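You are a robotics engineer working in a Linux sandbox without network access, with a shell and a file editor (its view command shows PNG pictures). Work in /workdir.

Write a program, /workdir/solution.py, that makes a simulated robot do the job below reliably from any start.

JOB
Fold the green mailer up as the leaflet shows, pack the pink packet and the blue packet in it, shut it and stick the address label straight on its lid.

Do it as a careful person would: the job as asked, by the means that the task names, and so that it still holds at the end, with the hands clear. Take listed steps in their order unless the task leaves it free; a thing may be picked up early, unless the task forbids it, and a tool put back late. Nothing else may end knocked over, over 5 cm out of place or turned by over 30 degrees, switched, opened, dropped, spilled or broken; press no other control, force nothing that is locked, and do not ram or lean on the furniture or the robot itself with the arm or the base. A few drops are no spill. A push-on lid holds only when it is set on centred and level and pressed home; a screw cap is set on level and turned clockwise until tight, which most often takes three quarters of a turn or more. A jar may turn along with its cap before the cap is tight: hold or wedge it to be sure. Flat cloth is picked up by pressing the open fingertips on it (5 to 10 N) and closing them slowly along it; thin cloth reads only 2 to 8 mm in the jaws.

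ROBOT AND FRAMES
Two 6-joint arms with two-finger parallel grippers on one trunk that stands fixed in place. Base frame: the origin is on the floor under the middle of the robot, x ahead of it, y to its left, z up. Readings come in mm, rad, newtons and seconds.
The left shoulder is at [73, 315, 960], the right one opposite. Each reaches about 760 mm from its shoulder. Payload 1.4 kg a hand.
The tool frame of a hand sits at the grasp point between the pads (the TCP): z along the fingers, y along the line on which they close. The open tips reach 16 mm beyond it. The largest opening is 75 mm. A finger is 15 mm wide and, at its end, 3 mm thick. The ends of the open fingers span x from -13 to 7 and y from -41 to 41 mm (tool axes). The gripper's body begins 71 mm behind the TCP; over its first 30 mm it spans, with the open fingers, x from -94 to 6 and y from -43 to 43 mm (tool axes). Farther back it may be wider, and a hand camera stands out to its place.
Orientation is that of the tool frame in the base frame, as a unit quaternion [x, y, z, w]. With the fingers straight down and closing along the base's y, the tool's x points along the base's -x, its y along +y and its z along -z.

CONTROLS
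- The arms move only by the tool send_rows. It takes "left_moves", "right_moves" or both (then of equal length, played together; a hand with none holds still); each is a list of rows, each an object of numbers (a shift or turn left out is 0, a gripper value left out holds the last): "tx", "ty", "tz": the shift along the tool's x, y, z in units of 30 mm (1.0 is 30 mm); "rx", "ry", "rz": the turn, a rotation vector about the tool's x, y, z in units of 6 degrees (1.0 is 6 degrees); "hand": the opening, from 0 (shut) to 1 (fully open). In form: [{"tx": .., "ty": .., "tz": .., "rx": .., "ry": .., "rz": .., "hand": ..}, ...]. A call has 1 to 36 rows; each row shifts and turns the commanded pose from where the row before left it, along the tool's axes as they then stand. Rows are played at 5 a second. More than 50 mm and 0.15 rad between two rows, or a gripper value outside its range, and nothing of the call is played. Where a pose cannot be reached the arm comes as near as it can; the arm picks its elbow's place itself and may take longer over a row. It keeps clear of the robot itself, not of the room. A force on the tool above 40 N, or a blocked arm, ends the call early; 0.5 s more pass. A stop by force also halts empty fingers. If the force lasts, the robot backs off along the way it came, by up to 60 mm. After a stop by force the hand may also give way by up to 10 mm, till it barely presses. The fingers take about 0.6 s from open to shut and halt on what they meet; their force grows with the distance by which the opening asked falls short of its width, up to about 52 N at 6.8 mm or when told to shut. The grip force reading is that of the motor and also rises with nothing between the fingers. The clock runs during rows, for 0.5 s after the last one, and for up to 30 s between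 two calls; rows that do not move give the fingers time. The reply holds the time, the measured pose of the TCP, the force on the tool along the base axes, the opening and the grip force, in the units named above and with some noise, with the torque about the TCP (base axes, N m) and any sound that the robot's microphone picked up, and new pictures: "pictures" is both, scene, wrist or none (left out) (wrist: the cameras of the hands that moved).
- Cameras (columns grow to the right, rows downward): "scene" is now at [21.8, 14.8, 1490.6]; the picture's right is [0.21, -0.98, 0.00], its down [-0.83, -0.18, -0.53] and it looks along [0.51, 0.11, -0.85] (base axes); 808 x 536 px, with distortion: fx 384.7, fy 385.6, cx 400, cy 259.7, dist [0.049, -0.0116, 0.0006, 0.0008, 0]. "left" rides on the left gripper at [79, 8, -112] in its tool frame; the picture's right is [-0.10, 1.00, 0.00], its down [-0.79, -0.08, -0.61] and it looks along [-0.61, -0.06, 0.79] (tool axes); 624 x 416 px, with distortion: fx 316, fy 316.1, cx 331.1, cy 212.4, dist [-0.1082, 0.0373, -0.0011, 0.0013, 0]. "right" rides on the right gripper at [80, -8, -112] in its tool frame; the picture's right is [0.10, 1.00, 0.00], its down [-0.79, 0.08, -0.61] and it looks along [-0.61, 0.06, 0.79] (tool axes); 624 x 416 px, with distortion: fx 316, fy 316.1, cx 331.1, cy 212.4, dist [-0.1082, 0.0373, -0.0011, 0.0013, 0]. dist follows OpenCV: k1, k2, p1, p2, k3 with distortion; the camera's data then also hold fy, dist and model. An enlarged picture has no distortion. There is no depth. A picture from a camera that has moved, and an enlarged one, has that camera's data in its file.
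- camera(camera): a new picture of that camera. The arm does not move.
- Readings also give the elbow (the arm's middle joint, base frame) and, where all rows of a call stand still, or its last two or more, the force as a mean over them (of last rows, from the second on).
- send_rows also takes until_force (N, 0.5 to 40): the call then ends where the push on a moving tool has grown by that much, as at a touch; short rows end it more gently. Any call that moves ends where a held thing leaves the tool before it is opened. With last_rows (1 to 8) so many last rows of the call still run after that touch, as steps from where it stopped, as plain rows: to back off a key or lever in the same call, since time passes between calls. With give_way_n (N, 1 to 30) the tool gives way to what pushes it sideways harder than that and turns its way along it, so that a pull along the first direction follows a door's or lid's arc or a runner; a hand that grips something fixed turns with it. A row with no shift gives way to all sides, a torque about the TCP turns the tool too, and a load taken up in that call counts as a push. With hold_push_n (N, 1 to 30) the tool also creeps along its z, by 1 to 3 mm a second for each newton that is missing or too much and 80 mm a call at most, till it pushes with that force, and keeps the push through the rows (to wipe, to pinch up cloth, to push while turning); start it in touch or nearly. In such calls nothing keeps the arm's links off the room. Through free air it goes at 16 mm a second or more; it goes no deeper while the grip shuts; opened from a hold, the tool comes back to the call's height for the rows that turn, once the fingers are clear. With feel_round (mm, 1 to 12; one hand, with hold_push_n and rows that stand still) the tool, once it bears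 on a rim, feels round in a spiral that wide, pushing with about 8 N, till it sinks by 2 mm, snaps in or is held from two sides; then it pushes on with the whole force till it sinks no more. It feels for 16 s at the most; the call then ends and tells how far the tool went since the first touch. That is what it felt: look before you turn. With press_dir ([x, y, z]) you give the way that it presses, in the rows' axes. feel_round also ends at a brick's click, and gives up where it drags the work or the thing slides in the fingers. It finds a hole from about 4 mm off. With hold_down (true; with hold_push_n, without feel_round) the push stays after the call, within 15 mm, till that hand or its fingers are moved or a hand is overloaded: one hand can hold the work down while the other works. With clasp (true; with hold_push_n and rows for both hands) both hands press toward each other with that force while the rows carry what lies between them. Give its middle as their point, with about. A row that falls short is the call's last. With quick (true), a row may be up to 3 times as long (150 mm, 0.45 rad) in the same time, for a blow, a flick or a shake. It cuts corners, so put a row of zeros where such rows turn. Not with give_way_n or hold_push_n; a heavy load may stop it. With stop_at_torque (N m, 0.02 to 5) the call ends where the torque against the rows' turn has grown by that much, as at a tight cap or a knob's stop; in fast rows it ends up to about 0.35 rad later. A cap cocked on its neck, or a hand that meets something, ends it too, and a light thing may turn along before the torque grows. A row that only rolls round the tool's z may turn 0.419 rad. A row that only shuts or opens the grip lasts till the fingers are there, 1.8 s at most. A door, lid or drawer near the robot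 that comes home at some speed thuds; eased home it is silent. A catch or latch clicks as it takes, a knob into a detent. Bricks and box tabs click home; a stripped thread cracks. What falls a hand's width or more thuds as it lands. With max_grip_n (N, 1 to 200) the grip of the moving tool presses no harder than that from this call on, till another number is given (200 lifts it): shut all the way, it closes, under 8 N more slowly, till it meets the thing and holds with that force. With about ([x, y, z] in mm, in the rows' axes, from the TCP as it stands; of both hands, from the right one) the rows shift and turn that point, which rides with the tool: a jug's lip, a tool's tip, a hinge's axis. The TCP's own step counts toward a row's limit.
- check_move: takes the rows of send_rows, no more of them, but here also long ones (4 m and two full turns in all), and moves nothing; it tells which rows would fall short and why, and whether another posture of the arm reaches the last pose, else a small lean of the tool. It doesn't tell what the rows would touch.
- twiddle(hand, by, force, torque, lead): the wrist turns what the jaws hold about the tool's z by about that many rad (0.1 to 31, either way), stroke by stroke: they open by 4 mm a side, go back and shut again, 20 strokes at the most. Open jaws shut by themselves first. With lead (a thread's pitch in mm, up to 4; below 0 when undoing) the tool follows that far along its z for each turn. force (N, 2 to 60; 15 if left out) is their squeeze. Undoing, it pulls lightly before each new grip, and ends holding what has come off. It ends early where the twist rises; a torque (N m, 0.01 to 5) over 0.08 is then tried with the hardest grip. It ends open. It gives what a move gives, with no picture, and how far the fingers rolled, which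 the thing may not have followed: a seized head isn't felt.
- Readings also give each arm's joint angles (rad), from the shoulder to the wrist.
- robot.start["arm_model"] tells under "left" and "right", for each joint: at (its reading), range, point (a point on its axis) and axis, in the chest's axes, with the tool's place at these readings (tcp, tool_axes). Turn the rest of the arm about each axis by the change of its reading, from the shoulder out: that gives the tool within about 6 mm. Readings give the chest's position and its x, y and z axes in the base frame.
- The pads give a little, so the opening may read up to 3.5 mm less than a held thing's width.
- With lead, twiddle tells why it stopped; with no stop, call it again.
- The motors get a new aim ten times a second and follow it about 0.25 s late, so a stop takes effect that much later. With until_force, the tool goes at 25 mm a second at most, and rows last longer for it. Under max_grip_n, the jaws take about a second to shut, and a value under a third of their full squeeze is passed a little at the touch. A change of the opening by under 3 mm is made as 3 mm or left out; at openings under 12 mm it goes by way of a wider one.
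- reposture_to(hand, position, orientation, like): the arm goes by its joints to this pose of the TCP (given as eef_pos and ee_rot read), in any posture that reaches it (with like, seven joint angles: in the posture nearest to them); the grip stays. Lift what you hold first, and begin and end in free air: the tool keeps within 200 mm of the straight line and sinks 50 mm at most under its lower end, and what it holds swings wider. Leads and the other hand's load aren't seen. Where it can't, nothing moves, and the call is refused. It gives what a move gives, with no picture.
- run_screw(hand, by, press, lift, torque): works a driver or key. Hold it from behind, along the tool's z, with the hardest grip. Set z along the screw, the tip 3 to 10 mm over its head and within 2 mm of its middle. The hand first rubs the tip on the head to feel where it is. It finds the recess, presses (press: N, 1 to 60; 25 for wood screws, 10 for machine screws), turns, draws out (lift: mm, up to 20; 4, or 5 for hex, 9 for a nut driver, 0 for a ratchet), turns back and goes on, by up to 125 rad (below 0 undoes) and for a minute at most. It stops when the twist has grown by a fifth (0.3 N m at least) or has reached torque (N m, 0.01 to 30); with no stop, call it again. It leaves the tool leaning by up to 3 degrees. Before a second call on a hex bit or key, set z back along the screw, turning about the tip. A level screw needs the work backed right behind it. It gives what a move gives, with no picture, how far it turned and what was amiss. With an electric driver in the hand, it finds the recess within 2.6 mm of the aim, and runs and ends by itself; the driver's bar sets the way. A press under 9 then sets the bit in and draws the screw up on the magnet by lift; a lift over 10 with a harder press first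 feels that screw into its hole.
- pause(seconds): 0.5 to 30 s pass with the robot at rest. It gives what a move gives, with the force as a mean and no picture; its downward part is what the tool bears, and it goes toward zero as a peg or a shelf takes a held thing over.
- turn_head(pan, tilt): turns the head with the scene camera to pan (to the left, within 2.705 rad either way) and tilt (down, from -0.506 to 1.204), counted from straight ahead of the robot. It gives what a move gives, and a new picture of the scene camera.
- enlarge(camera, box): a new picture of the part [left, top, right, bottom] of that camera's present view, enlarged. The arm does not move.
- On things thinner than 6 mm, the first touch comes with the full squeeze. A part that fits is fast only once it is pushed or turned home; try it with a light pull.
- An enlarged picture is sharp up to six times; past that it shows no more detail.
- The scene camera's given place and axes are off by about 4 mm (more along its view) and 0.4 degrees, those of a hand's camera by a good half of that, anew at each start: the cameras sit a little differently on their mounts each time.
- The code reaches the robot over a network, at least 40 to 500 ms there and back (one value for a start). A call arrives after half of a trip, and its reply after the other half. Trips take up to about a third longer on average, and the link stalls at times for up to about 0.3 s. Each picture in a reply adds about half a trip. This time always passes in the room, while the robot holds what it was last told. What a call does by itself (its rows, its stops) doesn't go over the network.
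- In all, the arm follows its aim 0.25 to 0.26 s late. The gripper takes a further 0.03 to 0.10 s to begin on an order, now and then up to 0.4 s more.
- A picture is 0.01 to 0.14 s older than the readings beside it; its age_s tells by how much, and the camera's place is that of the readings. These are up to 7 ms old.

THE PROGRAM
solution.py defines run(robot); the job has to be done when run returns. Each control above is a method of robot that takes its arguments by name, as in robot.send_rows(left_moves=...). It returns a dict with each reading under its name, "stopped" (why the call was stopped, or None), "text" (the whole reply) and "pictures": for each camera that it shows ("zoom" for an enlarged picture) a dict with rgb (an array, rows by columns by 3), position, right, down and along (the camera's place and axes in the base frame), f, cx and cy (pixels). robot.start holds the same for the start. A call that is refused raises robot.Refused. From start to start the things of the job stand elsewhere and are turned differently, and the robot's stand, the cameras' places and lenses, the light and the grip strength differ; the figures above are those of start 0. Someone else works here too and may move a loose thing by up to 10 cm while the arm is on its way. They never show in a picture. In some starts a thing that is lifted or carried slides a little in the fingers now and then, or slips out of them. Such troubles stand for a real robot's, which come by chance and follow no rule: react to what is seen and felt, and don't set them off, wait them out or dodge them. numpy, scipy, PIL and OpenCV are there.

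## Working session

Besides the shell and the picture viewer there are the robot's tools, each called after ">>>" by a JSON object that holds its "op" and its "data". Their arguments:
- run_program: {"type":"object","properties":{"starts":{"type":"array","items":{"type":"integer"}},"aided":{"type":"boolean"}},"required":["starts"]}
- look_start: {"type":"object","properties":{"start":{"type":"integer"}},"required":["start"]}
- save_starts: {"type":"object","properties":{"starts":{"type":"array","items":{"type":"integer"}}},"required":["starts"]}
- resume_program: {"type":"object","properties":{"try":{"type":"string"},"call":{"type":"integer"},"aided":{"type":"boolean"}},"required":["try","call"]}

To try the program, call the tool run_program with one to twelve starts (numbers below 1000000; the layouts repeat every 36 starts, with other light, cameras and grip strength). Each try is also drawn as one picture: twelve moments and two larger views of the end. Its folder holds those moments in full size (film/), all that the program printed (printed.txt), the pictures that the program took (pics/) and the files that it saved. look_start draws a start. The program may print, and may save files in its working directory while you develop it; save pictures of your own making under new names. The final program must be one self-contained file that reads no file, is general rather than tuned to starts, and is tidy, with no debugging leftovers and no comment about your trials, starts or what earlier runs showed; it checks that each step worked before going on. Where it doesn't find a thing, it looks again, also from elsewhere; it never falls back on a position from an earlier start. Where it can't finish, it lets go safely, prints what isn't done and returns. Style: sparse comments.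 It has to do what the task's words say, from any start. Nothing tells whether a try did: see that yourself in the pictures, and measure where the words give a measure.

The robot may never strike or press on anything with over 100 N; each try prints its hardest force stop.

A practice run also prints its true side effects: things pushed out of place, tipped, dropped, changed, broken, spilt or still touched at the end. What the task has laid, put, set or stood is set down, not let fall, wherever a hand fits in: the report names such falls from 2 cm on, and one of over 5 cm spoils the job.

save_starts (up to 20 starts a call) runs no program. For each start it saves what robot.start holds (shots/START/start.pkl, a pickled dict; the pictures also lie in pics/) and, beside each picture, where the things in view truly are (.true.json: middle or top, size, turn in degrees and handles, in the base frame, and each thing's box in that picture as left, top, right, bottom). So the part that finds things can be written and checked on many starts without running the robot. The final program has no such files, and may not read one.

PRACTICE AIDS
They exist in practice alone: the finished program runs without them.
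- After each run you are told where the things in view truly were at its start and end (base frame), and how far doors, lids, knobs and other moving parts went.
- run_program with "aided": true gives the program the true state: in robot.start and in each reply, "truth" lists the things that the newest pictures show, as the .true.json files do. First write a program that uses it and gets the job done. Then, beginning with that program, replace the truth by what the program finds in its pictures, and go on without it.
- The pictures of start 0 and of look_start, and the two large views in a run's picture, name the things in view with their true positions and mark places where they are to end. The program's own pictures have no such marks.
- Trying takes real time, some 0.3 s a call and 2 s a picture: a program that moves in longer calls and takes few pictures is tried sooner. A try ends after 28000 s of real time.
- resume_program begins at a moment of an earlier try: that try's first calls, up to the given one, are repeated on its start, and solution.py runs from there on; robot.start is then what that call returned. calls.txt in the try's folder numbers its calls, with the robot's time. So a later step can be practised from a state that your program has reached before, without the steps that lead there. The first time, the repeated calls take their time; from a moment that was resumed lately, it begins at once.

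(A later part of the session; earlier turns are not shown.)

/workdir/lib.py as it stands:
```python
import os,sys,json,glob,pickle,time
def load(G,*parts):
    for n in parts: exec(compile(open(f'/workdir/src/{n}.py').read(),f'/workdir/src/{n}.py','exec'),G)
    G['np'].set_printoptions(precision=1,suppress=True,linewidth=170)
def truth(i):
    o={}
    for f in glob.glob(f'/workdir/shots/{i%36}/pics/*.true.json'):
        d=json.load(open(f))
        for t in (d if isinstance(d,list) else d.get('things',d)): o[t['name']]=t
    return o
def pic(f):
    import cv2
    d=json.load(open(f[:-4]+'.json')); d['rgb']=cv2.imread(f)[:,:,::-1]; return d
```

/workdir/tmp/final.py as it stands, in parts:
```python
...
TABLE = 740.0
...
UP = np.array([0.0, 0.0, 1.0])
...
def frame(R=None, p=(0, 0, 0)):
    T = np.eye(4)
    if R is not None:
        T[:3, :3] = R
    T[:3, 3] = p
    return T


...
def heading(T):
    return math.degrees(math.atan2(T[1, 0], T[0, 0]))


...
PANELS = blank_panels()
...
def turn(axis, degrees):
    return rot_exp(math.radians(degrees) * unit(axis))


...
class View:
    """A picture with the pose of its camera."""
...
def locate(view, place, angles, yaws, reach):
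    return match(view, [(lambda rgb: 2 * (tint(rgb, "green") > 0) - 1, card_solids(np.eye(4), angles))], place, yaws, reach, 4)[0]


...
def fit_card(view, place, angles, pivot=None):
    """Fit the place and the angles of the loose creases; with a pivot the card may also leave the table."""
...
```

View /workdir/tmp/a.png

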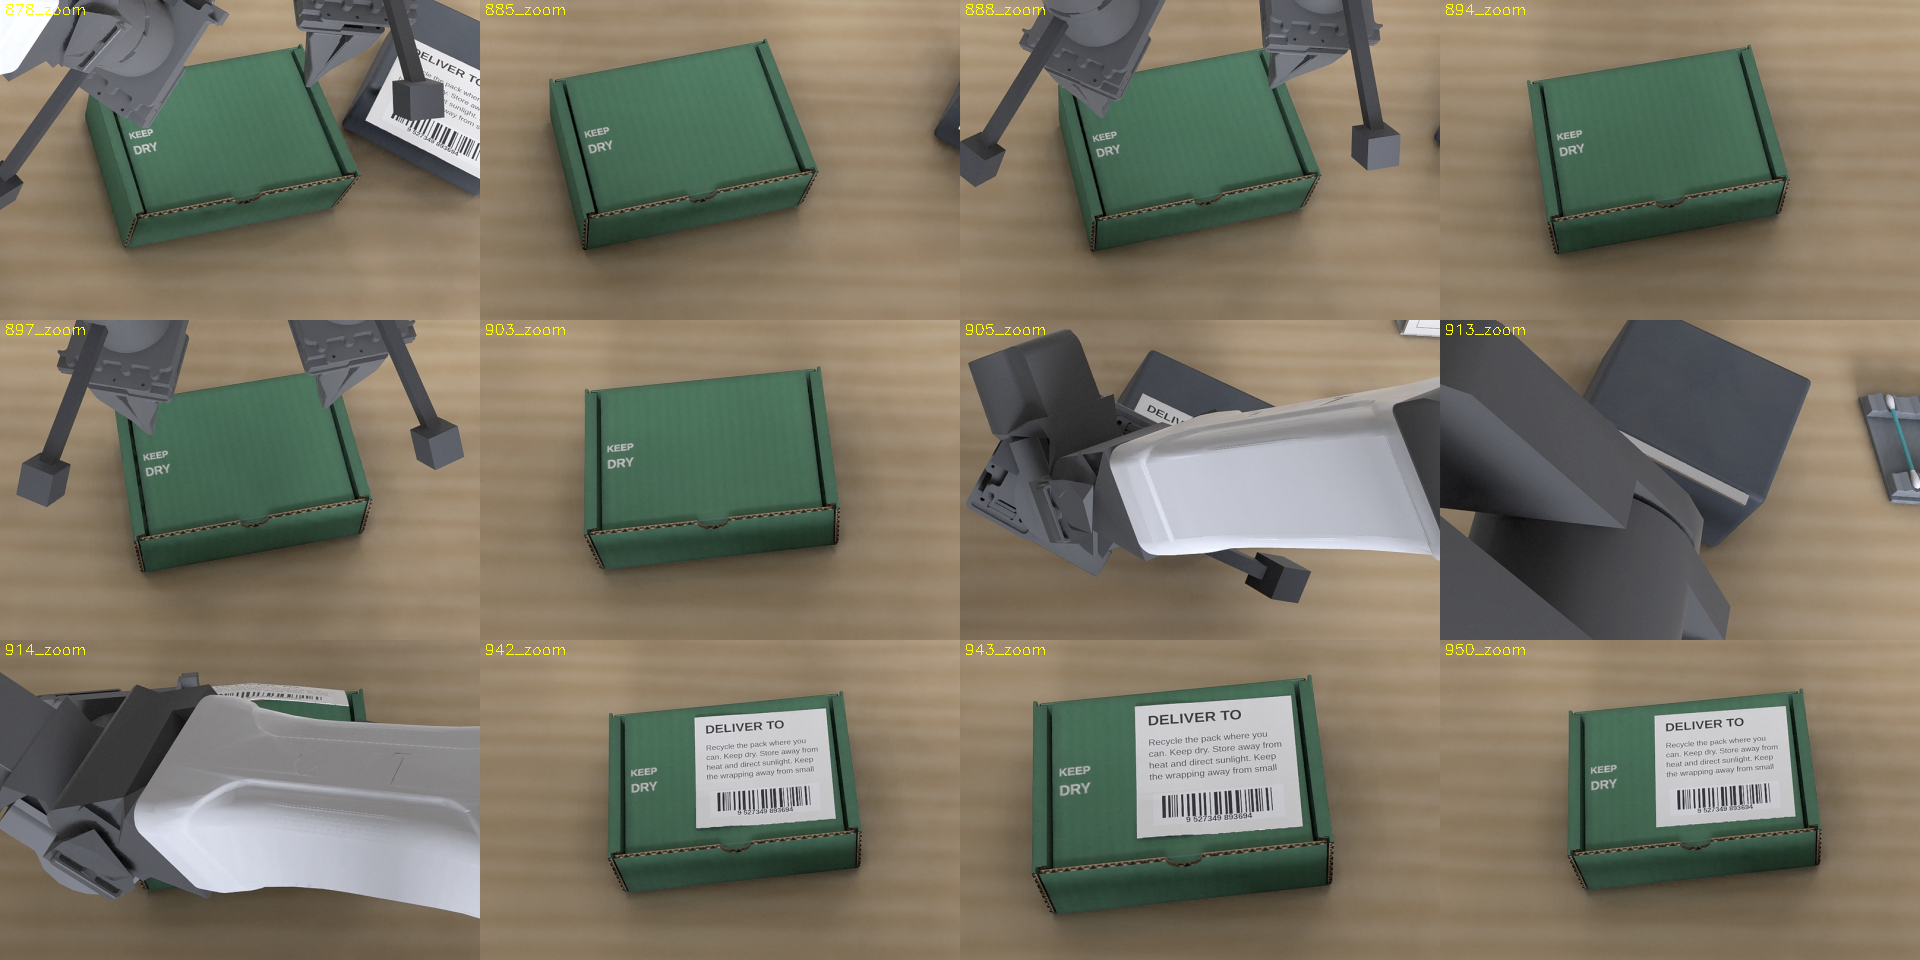

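```bash
cd /workdir && cat > tmp/r459.py <<'E'
exec(open('/workdir/ck.py').read())
P='/workdir/runs/108_start459/pics/'
a={n:90 for n in PANELS}; a['base']=0
place=frame(turn(UP,-90),[430,-40,TABLE])
for n in (903,914,942,950):
    v=View(pic(P+f'{n}_zoom.png'),np.eye(4))
    if n!=914: place=locate(v,place,a,range(-30,31,3),320)
    f=fit_card(v,place,a); print(n,f.place[:3,3].round(1),round(heading(f.place),1),f.agreed,f.missed)
    if n!=914: place=f.place
E
python3 tmp/r459.py; tail -62 runs/108_start459/calls.txt | tr '\n' ';'; ls runs/108_start459 runs/108_start459/film; cat src/mover.py
```

```text
903 [408.   88.2 740. ] -83.2 264 27
914 [404.8  89.  740. ] -85.5 35 249
942 [405.9  88.3 740. ] -83.4 263 28
950 [405.6  88.5 740. ] -83.4 264 27
823 1752.9 s send_rows;824 1756.8 s send_rows;825 1756.9 s enlarge;826 1762.8 s send_rows;827 1766.9 s send_rows;828 1767.8 s reposture_to;829 1772.1 s send_rows;830 1773.0 s reposture_to;831 1773.2 s enlarge;832 1777.9 s send_rows;833 1782.6 s send_rows;834 1782.7 s enlarge;835 1789.0 s send_rows;836 1792.7 s send_rows;837 1793.6 s reposture_to;838 1799.3 s send_rows;839 1800.4 s reposture_to;840 1800.5 s enlarge;841 1810.4 s send_rows;842 1810.6 s enlarge;843 1812.2 s send_rows;844 1818.1 s send_rows;845 1819.0 s send_rows;846 1819.8 s send_rows;847 1821.9 s send_rows;848 1823.7 s send_rows;849 1828.4 s send_rows;850 1828.7 s enlarge;851 1829.0 s enlarge;852 1830.4 s send_rows;853 1831.2 s send_rows;854 1832.1 s send_rows;855 1832.9 s send_rows;856 1833.8 s send_rows;857 1839.5 s send_rows;858 1840.3 s send_rows;859 1841.2 s send_rows;860 1842.0 s send_rows;861 1847.2 s send_rows;862 1848.8 s send_rows;863 1849.7 s send_rows;864 1850.5 s send_rows;865 1852.0 s send_rows;866 1853.9 s send_rows;867 1858.7 s send_rows;868 1860.4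 s send_rows;869 1861.3 s reposture_to;870 1862.2 s reposture_to;871 1864.2 s send_rows;872 1869.3 s send_rows;873 1870.2 s reposture_to;874 1876.6 s send_rows;875 1877.4 s reposture_to;876 1877.6 s enlarge;877 1878.0 s enlarge;878 1882.3 s send_rows;879 1890.2 s send_rows;880 1898.1 s send_rows;881 1904.7 s send_rows;882 1909.3 s send_rows;883 1910.2 s reposture_to;884 1910.3 s enlarge;runs/108_start459:
calls.txt
film
film.png
pics
printed.txt
solution.py

runs/108_start459/film:
00_0s.png
01_48s.png
02_109s.png
03_163s.png
04_267s.png
05_418s.png
06_653s.png
07_871s.png
08_1082s.png
09_1266s.png
10_1569s.png
11_1910s.png
class Mover(Body):
    """Moves the hands among the things on the table."""

    def __init__(self, robot):
        super().__init__(robot)
        self.place, self.angles, self.table, self.room = np.eye(4), dict.fromkeys(PANELS, 0.0), None, None
        self.loose, self.others, self.cramped = {}, [], Counter()

    def furnish(self, *without):
        loose = [apply(T, SOLIDS[name]) for name, T in self.loose.items() if name not in without]
        self.room = Shape(*TRUNK.solids, *(apply(self.table, wall) for wall in WALLS), *loose, *self.others, pitch=2000)

    def on_table(self, points):
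        """How far the points lie behind the table's front edge."""
        return apply(inverse(self.table), points)[..., 0] + DEPTH

    def hand(self, side):
        return self.right if side > 0 else self.left

    def stage(self, hands, angles=None, place=None):
        return Stage(hands, self.place if place is None else place, {**self.angles, **(angles or {})})

    def best(self, make, ranges, others=(), ways=((),)):
        """The room that the best of the ways leaves, and that way (a tuple of first arguments for make) with its settings."""
        found = []
        for way in ways:
            settings, least = choose(partial(make, *way), self.room, ranges, others)
            found.append((least, [*way, *settings]))
            if least > 6:
                break
        return max(found, key=lambda f: f[0], default=(-math.inf, []))

    def approved(self, what, make, least, settings):
        self.planned(what, make, settings)
        if least < -4 - 2 * min(3, self.cramped[what]):
            self.cramped[what] += 1
            raise NoRoom(f"there is no room to {what}")
        return settings

    def plan(self, what, make, *choices, **more):
        return self.approved(what, make, *self.best(make, *choices, **more))

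    def resting(self, arm):
        wall = 300 - apply(inverse(self.table), [290, 300, TABLE])[1]
        return Touch(posed(attitude(-15 * arm.side, 20), [290, min(420 * arm.side, wall - 125), 1040]))

    def rest(self, *arms):
        for arm in arms or self.arms:
            if gap(arm.goal, self.resting(arm).pose)[0] > 15:
                self.travel(arm, self.resting(arm))
                self.noted("rest", arm)
                self.relax(arm)

    def route(self, arm, touch, wanted):
        """Joint positions by which the arm gets to the pose, as clear of everything as may be."""
        other = self.hand(arm.side)
        opening = max(touch.opening, arm.grip * WIDEST)

        def spare(q):
            hands = {arm: Touch(arm.true_pose(q), opening), other: Touch(other.goal, other.grip * WIDEST)}
            found = margins(self.stage(hands), self.room)
            return np.array([found["hands"]] + [found[f"{arm.name} {name}"] for name in ("trunk", "table", "room", "fingers", "card")])

        def lack(q):
            T = arm.true_pose(q)
            needed = np.min([least - 2 + 0.2 * gap(T, end)[0] for least, end in zip(given, ends)], axis=0)
            return [1, 2] @ np.maximum(np.minimum(needed, [[wanted], [0]]) - spare(q), 0) @ [1, 0.5, 1, 2, 0.5, 1]

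        ends = [arm.goal, touch.pose]
        poses = [shifted(T, d) for T in ends for k in (50, 120, 200) for d in (k * UP, -k * T[:3, 2], k * unit([-0.3, arm.side, 1]))]
        poses += [shifted(T, [0, 35 * arm.side, 150]) for T in ends]
        poses += [shifted(blend(*ends, 0.5), [x, y * arm.side, z]) for x, y, z in ((0, 0, 120), (0, 120, 80), (-80, 60, 160))]
        nodes = [arm.aim, arm.solve(touch.pose)] + [q for q in map(arm.solve, poses + [self.resting(arm).pose]) if arm.at_ease(q, 0.03)]
        given = [spare(q) for q in nodes[:2]]
        cost = np.linalg.norm((np.array(nodes)[:, None] - nodes) * [2, 2, 2, 1, 1, 1], axis=2) + 0.05
        tried = set()
        while True:
            before, way = dijkstra(cost, indices=0, return_predecessors=True)[1], [1]
            while way[0]:
                way.insert(0, before[way[0]])
            new = [leg for leg in zip(way, way[1:]) if leg not in tried]
            if not new:
                self.noted("route", arm, sum(cost[leg] for leg in zip(way, way[1:])), way, nodes, spare, lack)
                return [nodes[i] for i in way]
            for i, j in new:
                along = np.linspace(nodes[i], nodes[j], int(cost[i, j] / 0.09) + 3)
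                cost[i, j] = cost[j, i] = cost[i, j] + (max(map(lack, along)) / 5) ** 2
                tried |= {(i, j), (j, i)}

    def travel(self, arm, touch, clearance=24.0):
        way = self.route(arm, touch, clearance)
        path = [q for start, end in zip(way, way[1:]) for q in self.sweep(arm, start, end)]
        grips = np.where(np.arange(len(path)) < len(path) // 2, arm.grip, touch.opening / WIDEST)
        if not self.play({arm: arm.check(path)}, {arm: grips}, {arm: np.zeros((len(path), 6))}):
            raise Failed(f"the {arm.name} arm was stopped on its way")

    def glide(self, *steps, step=15.0, rows=1, pace=1, **options):
        """Take the hands through these touches in straight lines, with their forces and openings."""
        arms = list(steps[0])
        paths, grips, leads = ({arm: [] for arm in arms} for _ in range(3))
        last = {arm: (arm.goal, arm.grip, arm.lead) for arm in arms}
        for hands in steps:
            sizes = [gap(last[arm][0], hands[arm].pose) for arm in arms]
            jaws = max(abs(t.opening - last[arm][1] * WIDEST) * t.force.any() for arm, t in hands.items())
            n = max(rows, *(math.ceil(max(d / step, a / 0.1, jaws / 6) / pace) for d, a in sizes))
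            for arm in arms:
                touch, (T, grip, lead) = hands[arm], last[arm]
                last[arm] = touch.pose, touch.opening / WIDEST, arm.lean(arm.solve(touch.pose), touch.force, touch.at)
                for s in np.arange(1, n + 1) / n:
                    paths[arm] += arm.check([arm.solve(blend(T, touch.pose, s))])
                    grips[arm].append(min(1.0, max(0.0, grip + s * (last[arm][1] - grip))))
                    leads[arm].append(lead + s * (last[arm][2] - lead))
        if not self.play(paths, grips, leads, pace, **options):
            raise Failed("a hand was stopped")

    def guide(self, steps, limit=5.0, give=5.0, astray=math.inf, optional=0):
        """Take the hands through these touches, pressing harder or less as they lag or run ahead; the last may be optional."""
        slip = {arm: np.zeros(3) for arm in steps[0]}
        extra = {arm: np.zeros(3) for arm in steps[0]}
        sent = []
        for hands, left in zip(steps, range(len(steps))[::-1]):
            for attempt in range(3 if left else 6):
                sent.append({arm: t._replace(pose=shifted(t.pose, slip[arm] @ t.axes), force=t.force + extra[arm] @ t.axes)
                             for arm, t in hands.items()})
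                try:
                    self.glide(sent[-1], rows=1 if attempt else 2)
                except Failed:
                    if left >= optional:
                        raise
                    return self.glide(sent[-max(3, attempt + 2)], rows=3)
                lags = []
                for arm, t in hands.items():
                    miss, free = t.axes @ (apply(t.pose, t.at) - apply(arm.pose, t.at)), t.axes[:t.free]
                    lag = miss[:t.free] + slip[arm][:t.free]
                    slip[arm][t.free:] = np.clip(-miss[t.free:], -give, give)
                    more = 0.8 * np.linalg.solve(free @ arm.give(t.at) @ free.T + np.eye(t.free), lag) + 0.04 * lag
                    extra[arm][:t.free] = np.clip(extra[arm][:t.free] + more, -limit, limit)
                    lags.append(np.linalg.norm(lag))
                    self.trace(arm, t, miss, extra[arm])
                    if abs(miss[1]) > astray and left >= optional:
                        raise Failed("a finger strays on the card")
                if max(lags) < (4 if left else 2):
                    break
            if max(lags) > 15 and left >= optional:
                raise Failed("the card does not follow the hand")

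    def approach(self, arm, touch, away, check=None):
        """Bring the hand to the touch from that far away, without its force."""
        self.travel(arm, backed(touch, away))
        if check:
            check()
        self.glide(*[{arm: backed(touch, (left + 4 * touch.force.any()) * unit(away))} for left in (9, 4, 0)])
        self.settle(arm, tries=2)

    def press(self, hands, away=45 * UP):
        (arm, touch), = hands.items()
        self.approach(arm, touch, away)
        self.glide({arm: touch}, rows=4)

    def leave(self, arm, away, opening=None):
        touch = Touch(arm.goal, arm.grip * WIDEST)
        steps = [touch, touch] if arm.lead.any() else []
        if opening is not None:
            touch = touch._replace(opening=opening)
            steps += [touch] * 3
        least = min(0, margins(self.stage({arm: touch}), self.room)[arm.name + " room"] - 4)
        for shift in strung(NONE, away, 20)[1:]:
            spare, q = margins(self.stage({arm: backed(touch, shift)}), self.room), arm.solve(shifted(touch.pose, shift))
            if spare[arm.name + " trunk"] < -8 or spare[arm.name + " room"] < least or arm.slack(q) < -0.02:
                break
            steps.append(backed(touch, shift))
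        self.glide(*[{arm: t} for t in steps or [touch]], step=20)

    def withdraw(self, *arms):
        """Let go, draw the fingers out and go to rest, as far as each of these can be done."""
        busy = [arm for arm in arms if gap(arm.goal, self.resting(arm).pose)[0] > 15]
        for arm in sorted(busy, key=lambda arm: -arm.pose[2, 3]):
            with suppress(Failed, self.robot.Refused):
                self.relax(arm)
                gripped = arm.opening > 1
                away = np.maximum(-90 * arm.pose[:3, 2], [-90, -90, -10])
                self.leave(arm, away, min(WIDEST, arm.opening + gripped * (22 if away[2] > 45 else 55)))
        for arm in busy:
            with suppress(Failed, self.robot.Refused):
                self.travel(arm, self.resting(arm)._replace(opening=arm.grip * WIDEST))
                self.relax(arm)
```

View /workdir/runs/108_start459/film.png

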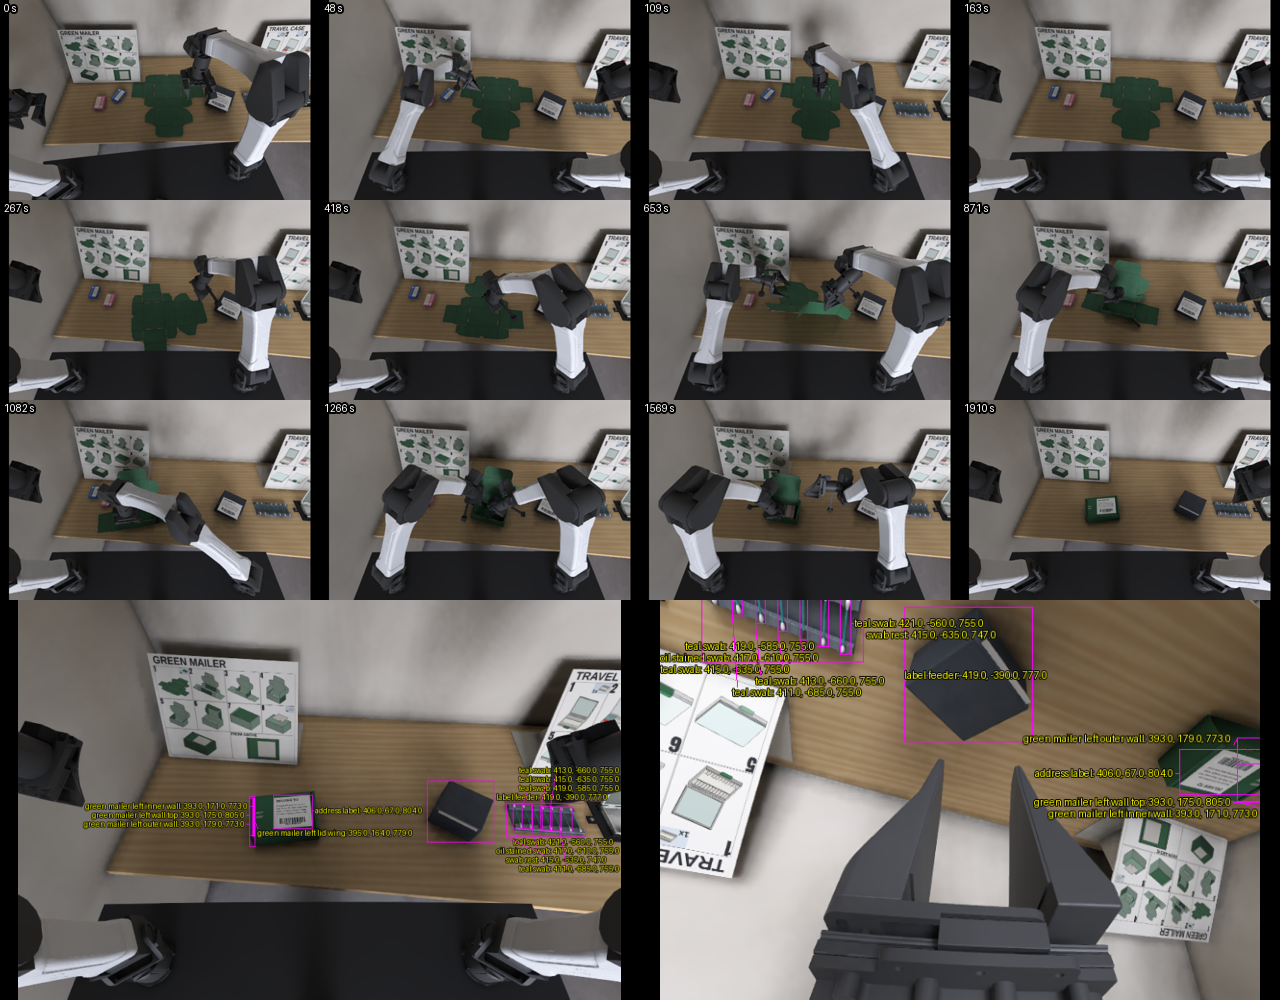

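```bash
cd /workdir && cat tmp/peek.py; grep -n "def play" -A48 src/core.py; cat > solution.py <<'E'
def run(robot):
    print(robot.start["stopped"])
    print(robot.start["text"][:2500])
E
```

```text
import cv2
def run(robot):
    s=robot.start
    print(s['text'][:1500])
    r=robot.enlarge(camera='scene',box=[250,120,620,400])
    for t in r['truth']: print(t['name'],t.get('centre'),t.get('yaw'),t.get('tilt'),t.get('now'))
    robot.camera(camera='left'); robot.camera(camera='right')
    open('/workdir/NOTES.md').read()
298:    def play(self, paths, grips=None, leads=None, pace=1, **options):
299-        """Play joint paths of equal length, one per arm."""
300-        steps = self.parted(paths, grips or {}, leads or {}, pace)
301-        count = max(map(len, steps.values()))
302-        for i in range(0, count, 36):
303-            moves = {a.name + "_moves": self.rows(a, rows[i:i + 36]) for a, rows in steps.items()}
304-            reply = self.take(self.robot.send_rows(**moves, quick=pace > 1, **options))
305-            if reply["stopped"]:
306-                steps = {arm: steps.get(arm, [(arm.aim, None, arm.lead)] * count) for arm in self.arms}
307-                for arm in self.arms:
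308-                    self.resync(arm)
309-                # Card that eases between open jaws ends a call like a lost load; the rest is played on.
310-                eased = re.search(r"row (\d+).*held thing", reply["text"])
311-                if not eased:
312-                    return False
313-                rest = {arm: list(zip(*rows[i + int(eased[1]) - 1:])) for arm, rows in steps.items()}
314-                return self.play(*({arm: parts[k] for arm, parts in rest.items()} for k in range(3)), pace, **options)
315-            if "out of reach" in reply["text"]:
316-                for arm in paths:
317-                    self.resync(arm)
318-                    self.relax(arm)
319-                return False
320-        return True
321-
322-    def sweep(self, arm, start, end):
323-        """A path that is straight in joint space, and slow at both ends."""
324-        distance, angle = gap(arm.links(start)[0], arm.links(end)[0])
325-        n = math.ceil(max(np.abs(end - start).max() / 0.1, distance / 32, angle / 0.1, 1))
326-        speeds = np.r_[0.35, 0.7, np.ones(n - 1), 0.6, 0.3, 0.1]
327-        return list(start + np.outer(np.cumsum(speeds) / speeds.sum(), end - start))
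328-
329-    def hold(self, arm, rows=1, grip=None, **options):
330-        return self.play({arm: [arm.aim] * rows}, {arm: grip}, **options)
331-
332-    def settle(self, *arms, tolerance=1.0, tries=4):
333-        """Work the joints against their friction until the free hands stand where they were sent."""
334-        for _ in range(tries):
335-            late = [a for a in arms if gap(a.true_pose(a.q), a.goal)[0] > tolerance]
336-            if not late:
337-                break
338-            for arm in late:
339-                miss = arm.aim - arm.q
340-                off, way = np.abs(miss) > 0.0012, np.sign(miss)
341-                further = off & (arm.way * way > 0.9)
342-                arm.trim = np.clip(np.where(further, arm.trim + 0.8 * miss, arm.trim * np.where(off, 0.5, 1)), -0.02, 0.02)
343-                arm.way = np.where(off, way, arm.way)
344-            if not self.play({a: [a.aim] for a in late}):
345-                raise Failed("a hand is blocked")
346-
```

>>> {"op": "resume_program", "data": {"try": "108_start459", "call": 868, "aided": true}}

```text
start 459: the program ran to its end; ended at 1860 s after 0 calls; force stops 0; side effects: order label is still touched; picture: runs/109_start459/film.png
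truly, at the start (base frame, mm): green mailer middle [535.0, -111.0, 742.0], turned 85.0 degrees; pink packet middle [475.0, 291.0, 749.0], turned 174.0 degrees; green mailer inside top [531.0, -111.0, 743.0], turned 85.0 degrees; blue packet middle [516.0, 187.0, 749.0], turned -34.0 degrees; address label middle [389.0, -369.0, 815.0], turned -124.0 degrees; green mailer left lid wing middle [346.0, -194.0, 742.0], turned to -0.0 degrees (shut 90.0, open 0.0); green mailer left back ear middle [436.0, -213.0, 742.0], turned to -0.0 degrees (shut 90.0, open 0.0); green mailer lid middle [356.0, -94.0, 742.0], turned to -0.0 degrees (shut 90.0, open 0.0); green mailer tuck flap middle [271.0, -86.0, 741.0], turned to 0.0 degrees (shut 90.0, open 0.0); green mailer back wall middle [445.0, -102.0, 742.0], turned to -0.0 degrees (shut 90.0, open 0.0); label feeder middle [419.0, -390.0, 777.0], turned -124.0 degrees; green mailer left outer wall middle [524.0, -230.0, 742.0], turned to -0.0 degrees (shut 90.0, open 0.0); green mailer left wall top middle [520.0, -265.0, 742.0], turned to -0.0 degrees (shut 90.0, open 0.0); green mailer left inner wall middle [517.0, -299.0, 742.0], turned to -0.0 degrees (shut 90.0, open 0.0); green mailer right lid wing middle [365.0, 6.0, 742.0], turned to -0.0 degrees (shut 90.0, open 0.0); green mailer right back ear middle [456.0, 8.0, 742.0], turned to -0.0 degrees (shut 90.0, open 0.0)
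truly, at the end (base frame, mm): green mailer middle [403.0, 90.0, 741.0], turned -84.0 degrees; pink packet middle [415.0, 58.0, 752.0], turned -174.0 degrees; green mailer inside top [407.0, 91.0, 743.0], turned -84.0 degrees; blue packet middle [406.0, 121.0, 752.0], turned 4.0 degrees; address label middle [406.0, 67.0, 804.0], turned -85.0 degrees; green mailer lid middle [403.0, 90.0, 802.0], turned to 91.2 degrees (shut 90.0, open 0.0); green mailer back wall middle [461.0, 97.0, 773.0], turned to 91.1 degrees (shut 90.0, open 0.0); green mailer right wall top middle [412.0, 6.0, 804.0], turned to 90.8 degrees (shut 90.0, open 0.0); green mailer right lid wing middle [412.0, 16.0, 779.0], turned to 93.9 degrees (shut 90.0, open 0.0); green mailer tuck flap middle [347.0, 84.0, 772.0], turned to 88.4 degrees (shut 90.0, open 0.0); green mailer right inner wall middle [412.0, 10.0, 773.0], turned to 88.5 degrees (shut 90.0, open 0.0); green mailer front wall middle [344.0, 84.0, 773.0], turned to 89.2 degrees (shut 90.0, open 0.0); green mailer right back ear middle [444.0, 9.0, 771.0], turned to 89.5 degrees (shut 90.0, open 0.0); green mailer right outer wall middle [413.0, 2.0, 773.0], turned to 89.6 degrees (shut 90.0, open 0.0); green mailer left wall top middle [393.0, 175.0, 805.0], turned to 90.4 degrees (shut 90.0, open 0.0); green mailer right front ear middle [380.0, 2.0, 772.0], turned to 89.5 degrees (shut 90.0, open 0.0)
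truly, parts that move: green mailer left lid wing turns from 90 (shut) to 0 (open) degrees: -0 at the start, -1.9 to 136.8 on the way, 98.2 at the end; green mailer left back ear turns from 90 (shut) to 0 (open) degrees: -0 at the start, -76.5 to 135.1 on the way, 89.5 at the end; green mailer lid turns from 90 (shut) to 0 (open) degrees: -0 at the start, -51.3 to 91.5 on the way, 91.2 at the end; green mailer tuck flap turns from 90 (shut) to 0 (open) degrees: 0 at the start, 0 to 115.6 on the way, 88.4 at the end; green mailer back wall turns from 90 (shut) to 0 (open) degrees: -0 at the start, -0 to 161.8 on the way, 91.1 at the end; green mailer left outer wall turns from 90 (shut) to 0 (open) degrees: -0 at the start, -0 to 90.4 on the way, 89.6 at the end; green mailer left wall top turns from 90 (shut) to 0 (open) degrees: -0 at the start, -0.1 to 98.1 on the way, 90.4 at the end; green mailer left inner wall turns from 90 (shut) to 0 (open) degrees: -0 at the start, -0 to 112.8 on the way, 89 at the end
None
t: 1860.1
left_eef_pos: [416.6, 78.9, 819.4]
left_ee_rot: [0.765, 0.543, -0.328, 0.113]
left_wrist_force: [1.3, 1.0, 10.1]
left_ft_torque: [-0.03, 0.04, 0.01]
left_opening: 0.0
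left_grip_force: 44.3
left_joint angles: [0.384, 0.864, 0.0, 1.293, 1.183, 0.887, -1.592]
left_elbow: [265.1, 217.3, 1131.0]
right_eef_pos: [335.1, 82.9, 901.3]
right_ee_rot: [-0.634, 0.657, -0.235, 0.334]
right_wrist_force: [1.8, 1.9, -0.6]
right_ft_torque: [0.05, -0.02, 0.03]
right_opening: 34.0
right_grip_force: 0.1
right_joint angles: [1.215, 0.586, 0.0, 1.618, 0.436, 2.279, -0.51]
right_elbow: [118.0, -143.8, 1180.0]
right hand out of reach, approached as far as the arm can: row 4 (row 4: the arm would meet the other arm; short by 18.0 mm and 0.017 rad)
right joints allow a turn about the tool's z of: [0.0, -1.571]
chest position: [-0.1, -0.0, 960.1]
chest axes: [[1.0, 0.0, 0.0001], [0.0, 1.0, 0.0], [-0.0001, 0.0, 1.0]]
head pan, tilt: [0.0, 1.0]
```

```bash
cd /workdir && python3 final.py && cp solution.py tmp/final_v4.py
```

```text
unused ['_', 'run']
idle slack 207 ['self']
idle resync 261 ['self']
idle rows 271 ['self']
idle parted 287 ['self']
idle sweep 328 ['self']
2371 lines 122149 chars; over 120: 123 over 140: 0 max 140
```

```bash
cd /workdir
diff tmp/final_v3.py solution.py; python3 -c "import solution"
```

```text
1048a1049
> EARS = ("front ear", "back ear")
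1064c1065
<     """The other ways in which a crease that was worked on may stand."""
---
>     """The other ways in which a crease that was worked on, or a pair of ears that rose with their wall, may stand."""
1066a1068,1069
>     if crease in EARS:
>         return [{(crease, 1): other, (crease, -1): other} for other in (-45, -20, 1)]
1072c1075
<     return [{crease: other} for other in (-60, -30, 1, 12, 30, 55, 80, 105) if other > 0 or crease == "lid"]
---
>     return [{crease: other} for other in (-60, -30, 1, 12, 30, 55, 80, 105) if other > 0 or crease == "lid" or crease[0] in EARS]
1162c1165
<                 guesses = [{**fit.angles, **doubt} for doubt in doubts(crease, fit.angles[crease])]
---
>                 guesses = [{**fit.angles, **doubt} for doubt in doubts(crease, fit.angles.get(crease))]
2308c2311
<                 yield f"raise the {wall} wall", action, [*more, wall, (wall + " ear", 1), (wall + " ear", -1)]
---
>                 yield f"raise the {wall} wall", action, [*more, wall, wall + " ear"]
```

>>> {"op": "run_program", "data": {"starts": [496,466,467,468,469,470,471,472,473,474,475,476]}}

```text
start 496: the program ran to its end; ended at 1619 s after 779 calls; force stops 0; side effects: none; picture: runs/110_start496/film.png
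truly, at the start (base frame, mm): green mailer middle [376.0, 46.0, 741.0], turned -101.0 degrees; pink packet middle [546.0, 224.0, 749.0], turned 124.0 degrees; green mailer inside top [380.0, 45.0, 743.0], turned -101.0 degrees; blue packet middle [393.0, 351.0, 749.0], turned -81.0 degrees; address label middle [507.0, -321.0, 815.0], turned -119.0 degrees; green mailer right inner wall middle [341.0, -140.0, 741.0], turned to 0.0 degrees (shut 90.0, open 0.0); green mailer right wall top middle [347.0, -106.0, 741.0], turned to 0.0 degrees (shut 90.0, open 0.0); green mailer right outer wall middle [354.0, -72.0, 741.0], turned to -0.0 degrees (shut 90.0, open 0.0); green mailer right front ear middle [268.0, -47.0, 741.0], turned to -0.0 degrees (shut 90.0, open 0.0); green mailer right back ear middle [443.0, -80.0, 741.0], turned to 0.0 degrees (shut 90.0, open 0.0); green mailer left front ear middle [309.0, 172.0, 741.0], turned to -0.0 degrees (shut 90.0, open 0.0); green mailer front wall middle [287.0, 63.0, 741.0], turned to 0.0 degrees (shut 90.0, open 0.0); green mailer left outer wall middle [398.0, 164.0, 741.0], turned to -0.0 degrees (shut 90.0, open 0.0); green mailer back wall middle [465.0, 29.0, 741.0], turned to -0.0 degrees (shut 90.0, open 0.0); green mailer left wall top middle [405.0, 198.0, 741.0], turned to 0.0 degrees (shut 90.0, open 0.0); green mailer right lid wing middle [534.0, -86.0, 741.0], turned to 0.0 degrees (shut 90.0, open 0.0)
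truly, at the end (base frame, mm): green mailer middle [368.0, -197.0, 741.0], turned -79.0 degrees; blue packet middle [368.0, -172.0, 752.0], turned 9.0 degrees; address label middle [372.0, -215.0, 804.0], turned -80.0 degrees; green mailer right wall top middle [384.0, -281.0, 804.0], turned to 91.1 degrees (shut 90.0, open 0.0); green mailer right front ear middle [351.0, -287.0, 772.0], turned to 89.5 degrees (shut 90.0, open 0.0); green mailer right outer wall middle [385.0, -284.0, 773.0], turned to 89.6 degrees (shut 90.0, open 0.0); green mailer right lid wing middle [383.0, -271.0, 779.0], turned to 94.7 degrees (shut 90.0, open 0.0); green mailer right inner wall middle [383.0, -277.0, 773.0], turned to 88.3 degrees (shut 90.0, open 0.0); green mailer lid middle [369.0, -197.0, 802.0], turned to 91.3 degrees (shut 90.0, open 0.0); green mailer front wall middle [310.0, -208.0, 773.0], turned to 89.4 degrees (shut 90.0, open 0.0); green mailer tuck flap middle [313.0, -207.0, 772.0], turned to 88.3 degrees (shut 90.0, open 0.0); label feeder middle [540.0, -339.0, 777.0], turned -119.0 degrees; teal swab middle [487.0, -567.0, 755.0], turned -1.0 degrees; green mailer back wall middle [426.0, -186.0, 773.0], turned to 91.0 degrees (shut 90.0, open 0.0); teal swab middle [486.0, -592.0, 755.0], turned -1.0 degrees; green mailer left wall top middle [352.0, -113.0, 804.0], turned to 90.6 degrees (shut 90.0, open 0.0)
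truly, parts that move: green mailer right inner wall turns from 90 (shut) to 0 (open) degrees: 0 at the start, 0 to 111.3 on the way, 88.3 at the end; green mailer right wall top turns from 90 (shut) to 0 (open) degrees: 0 at the start, -0.2 to 95.2 on the way, 91.1 at the end; green mailer right outer wall turns from 90 (shut) to 0 (open) degrees: -0 at the start, -0.5 to 90.4 on the way, 89.6 at the end; green mailer right front ear turns from 90 (shut) to 0 (open) degrees: -0 at the start, -68.6 to 146.3 on the way, 89.5 at the end; green mailer right back ear turns from 90 (shut) to 0 (open) degrees: 0 at the start, -50 to 140.8 on the way, 89.5 at the end; green mailer left front ear turns from 90 (shut) to 0 (open) degrees: -0 at the start, -68.6 to 143.4 on the way, 89.5 at the end; green mailer front wall turns from 90 (shut) to 0 (open) degrees: 0 at the start, 0 to 158 on the way, 89.4 at the end; green mailer left outer wall turns from 90 (shut) to 0 (open) degrees: -0 at the start, -0 to 90.4 on the way, 89.6 at the end
Could not pack the pink packet: the pink packet was moved.

start 466: the program ran to its end; ended at 1674 s after 759 calls; force stops 0; side effects: none; picture: runs/110_start466/film.png
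truly, at the start (base frame, mm): green mailer middle [450.0, 72.0, 742.0], turned -129.0 degrees; pink packet middle [327.0, 400.0, 749.0], turned 59.0 degrees; green mailer inside top [453.0, 69.0, 743.0], turned -129.0 degrees; blue packet middle [487.0, 391.0, 749.0], turned 136.0 degrees; address label middle [394.0, -340.0, 815.0], turned -71.0 degrees; green mailer right inner wall middle [330.0, -74.0, 742.0], turned to -0.0 degrees (shut 90.0, open 0.0); green mailer right wall top middle [351.0, -48.0, 742.0], turned to -0.0 degrees (shut 90.0, open 0.0); green mailer right front ear middle [310.0, 43.0, 742.0], turned to -0.0 degrees (shut 90.0, open 0.0); green mailer right outer wall middle [374.0, -21.0, 742.0], turned to -0.0 degrees (shut 90.0, open 0.0); green mailer right back ear middle [448.0, -71.0, 742.0], turned to -0.0 degrees (shut 90.0, open 0.0); green mailer front wall middle [380.0, 129.0, 742.0], turned to -0.0 degrees (shut 90.0, open 0.0); green mailer left front ear middle [452.0, 214.0, 742.0], turned to -0.0 degrees (shut 90.0, open 0.0); green mailer left outer wall middle [526.0, 164.0, 742.0], turned to -0.0 degrees (shut 90.0, open 0.0); green mailer back wall middle [520.0, 14.0, 742.0], turned to -0.0 degrees (shut 90.0, open 0.0); green mailer right lid wing middle [525.0, -120.0, 742.0], turned to -0.0 degrees (shut 90.0, open 0.0); green mailer left wall top middle [548.0, 191.0, 742.0], turned to -0.0 degrees (shut 90.0, open 0.0)
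truly, at the end (base frame, mm): green mailer middle [384.0, -99.0, 741.0], turned -80.0 degrees; blue packet middle [387.0, -67.0, 752.0], turned -174.0 degrees; address label middle [387.0, -111.0, 804.0], turned -80.0 degrees; label feeder middle [430.0, -328.0, 777.0], turned -70.0 degrees; green mailer right wall top middle [398.0, -182.0, 804.0], turned to 90.8 degrees (shut 90.0, open 0.0); green mailer right front ear middle [366.0, -188.0, 772.0], turned to 89.5 degrees (shut 90.0, open 0.0); green mailer right outer wall middle [399.0, -186.0, 773.0], turned to 89.6 degrees (shut 90.0, open 0.0); teal swab middle [512.0, -492.0, 755.0], turned 1.0 degrees; green mailer right inner wall middle [398.0, -179.0, 773.0], turned to 88.6 degrees (shut 90.0, open 0.0); green mailer right lid wing middle [397.0, -172.0, 779.0], turned to 94.9 degrees (shut 90.0, open 0.0); teal swab middle [512.0, -517.0, 755.0], turned 1.0 degrees; oil stained swab middle [512.0, -542.0, 755.0], turned 1.0 degrees; teal swab middle [513.0, -567.0, 755.0], turned 1.0 degrees; swab rest middle [513.0, -567.0, 747.0], turned -89.0 degrees; teal swab middle [513.0, -592.0, 755.0], turned 1.0 degrees; green mailer lid middle [384.0, -98.0, 802.0], turned to 91.3 degrees (shut 90.0, open 0.0)
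truly, parts that move: green mailer right inner wall turns from 90 (shut) to 0 (open) degrees: -0 at the start, -0 to 110 on the way, 88.6 at the end; green mailer right wall top turns from 90 (shut) to 0 (open) degrees: -0 at the start, -0.1 to 99.3 on the way, 90.8 at the end; green mailer right front ear turns from 90 (shut) to 0 (open) degrees: -0 at the start, -69.5 to 143.3 on the way, 89.5 at the end; green mailer right outer wall turns from 90 (shut) to 0 (open) degrees: -0 at the start, -0 to 90.4 on the way, 89.6 at the end; green mailer right back ear turns from 90 (shut) to 0 (open) degrees: -0 at the start, -43.4 to 142.2 on the way, 89.5 at the end; green mailer front wall turns from 90 (shut) to 0 (open) degrees: -0 at the start, -0 to 158.3 on the way, 89.4 at the end; green mailer left front ear turns from 90 (shut) to 0 (open) degrees: -0 at the start, -69.5 to 143.9 on the way, 89.5 at the end; green mailer left outer wall turns from 90 (shut) to 0 (open) degrees: -0 at the start, -0 to 90.4 on the way, 89.6 at the end
Could not pack the pink packet: the pink packet was moved.

start 467: the program ran to its end; ended at 1779 s after 858 calls; force stops 0; side effects: none; picture: runs/110_start467/film.png
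truly, at the start (base frame, mm): green mailer middle [446.0, -103.0, 742.0], turned -125.0 degrees; pink packet middle [461.0, 283.0, 749.0], turned -135.0 degrees; green mailer inside top [450.0, -105.0, 743.0], turned -125.0 degrees; blue packet middle [608.0, 197.0, 749.0], turned -55.0 degrees; address label middle [456.0, -352.0, 815.0], turned -121.0 degrees; green mailer right outer wall middle [378.0, -201.0, 742.0], turned to 0.0 degrees (shut 90.0, open 0.0); green mailer right wall top middle [358.0, -230.0, 742.0], turned to -0.0 degrees (shut 90.0, open 0.0); green mailer right front ear middle [310.0, -143.0, 742.0], turned to -0.0 degrees (shut 90.0, open 0.0); green mailer right inner wall middle [338.0, -258.0, 742.0], turned to -0.0 degrees (shut 90.0, open 0.0); green mailer left front ear middle [437.0, 39.0, 742.0], turned to -0.0 degrees (shut 90.0, open 0.0); green mailer right back ear middle [456.0, -245.0, 742.0], turned to -0.0 degrees (shut 90.0, open 0.0); green mailer front wall middle [372.0, -51.0, 742.0], turned to -0.0 degrees (shut 90.0, open 0.0); green mailer back wall middle [521.0, -155.0, 742.0], turned to -0.0 degrees (shut 90.0, open 0.0); label feeder middle [488.0, -371.0, 777.0], turned -121.0 degrees; green mailer left outer wall middle [515.0, -5.0, 742.0], turned to 0.0 degrees (shut 90.0, open 0.0); green mailer right lid wing middle [537.0, -288.0, 742.0], turned to -0.0 degrees (shut 90.0, open 0.0)
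truly, at the end (base frame, mm): green mailer middle [439.0, -24.0, 741.0], turned -77.0 degrees; blue packet middle [436.0, 2.0, 752.0], turned 13.0 degrees; address label middle [442.0, -40.0, 804.0], turned -77.0 degrees; label feeder middle [488.0, -371.0, 777.0], turned -121.0 degrees; teal swab middle [493.0, -558.0, 755.0], turned -7.0 degrees; teal swab middle [490.0, -582.0, 755.0], turned -7.0 degrees; oil stained swab middle [487.0, -607.0, 755.0], turned -7.0 degrees; teal swab middle [484.0, -632.0, 755.0], turned -7.0 degrees; swab rest middle [484.0, -632.0, 747.0], turned -97.0 degrees; teal swab middle [481.0, -657.0, 755.0], turned -7.0 degrees; green mailer right wall top middle [458.0, -107.0, 804.0], turned to 91.5 degrees (shut 90.0, open 0.0); green mailer right front ear middle [426.0, -115.0, 772.0], turned to 89.5 degrees (shut 90.0, open 0.0); teal swab middle [478.0, -682.0, 755.0], turned -7.0 degrees
truly, parts that move: green mailer right outer wall turns from 90 (shut) to 0 (open) degrees: 0 at the start, -1 to 90.4 on the way, 89.6 at the end; green mailer right wall top turns from 90 (shut) to 0 (open) degrees: -0 at the start, -0.1 to 96.9 on the way, 91.5 at the end; green mailer right front ear turns from 90 (shut) to 0 (open) degrees: -0 at the start, -69 to 143.5 on the way, 89.5 at the end; green mailer right inner wall turns from 90 (shut) to 0 (open) degrees: -0 at the start, -0 to 109.4 on the way, 87.9 at the end; green mailer left front ear turns from 90 (shut) to 0 (open) degrees: -0 at the start, -69 to 140.3 on the way, 89.5 at the end; green mailer right back ear turns from 90 (shut) to 0 (open) degrees: -0 at the start, -41.3 to 138.7 on the way, 89.5 at the end; green mailer front wall turns from 90 (shut) to 0 (open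) degrees: -0 at the start, -0 to 158.1 on the way, 89.4 at the end; green mailer back wall turns from 90 (shut) to 0 (open) degrees: -0 at the start, -0.1 to 161 on the way, 91 at the end
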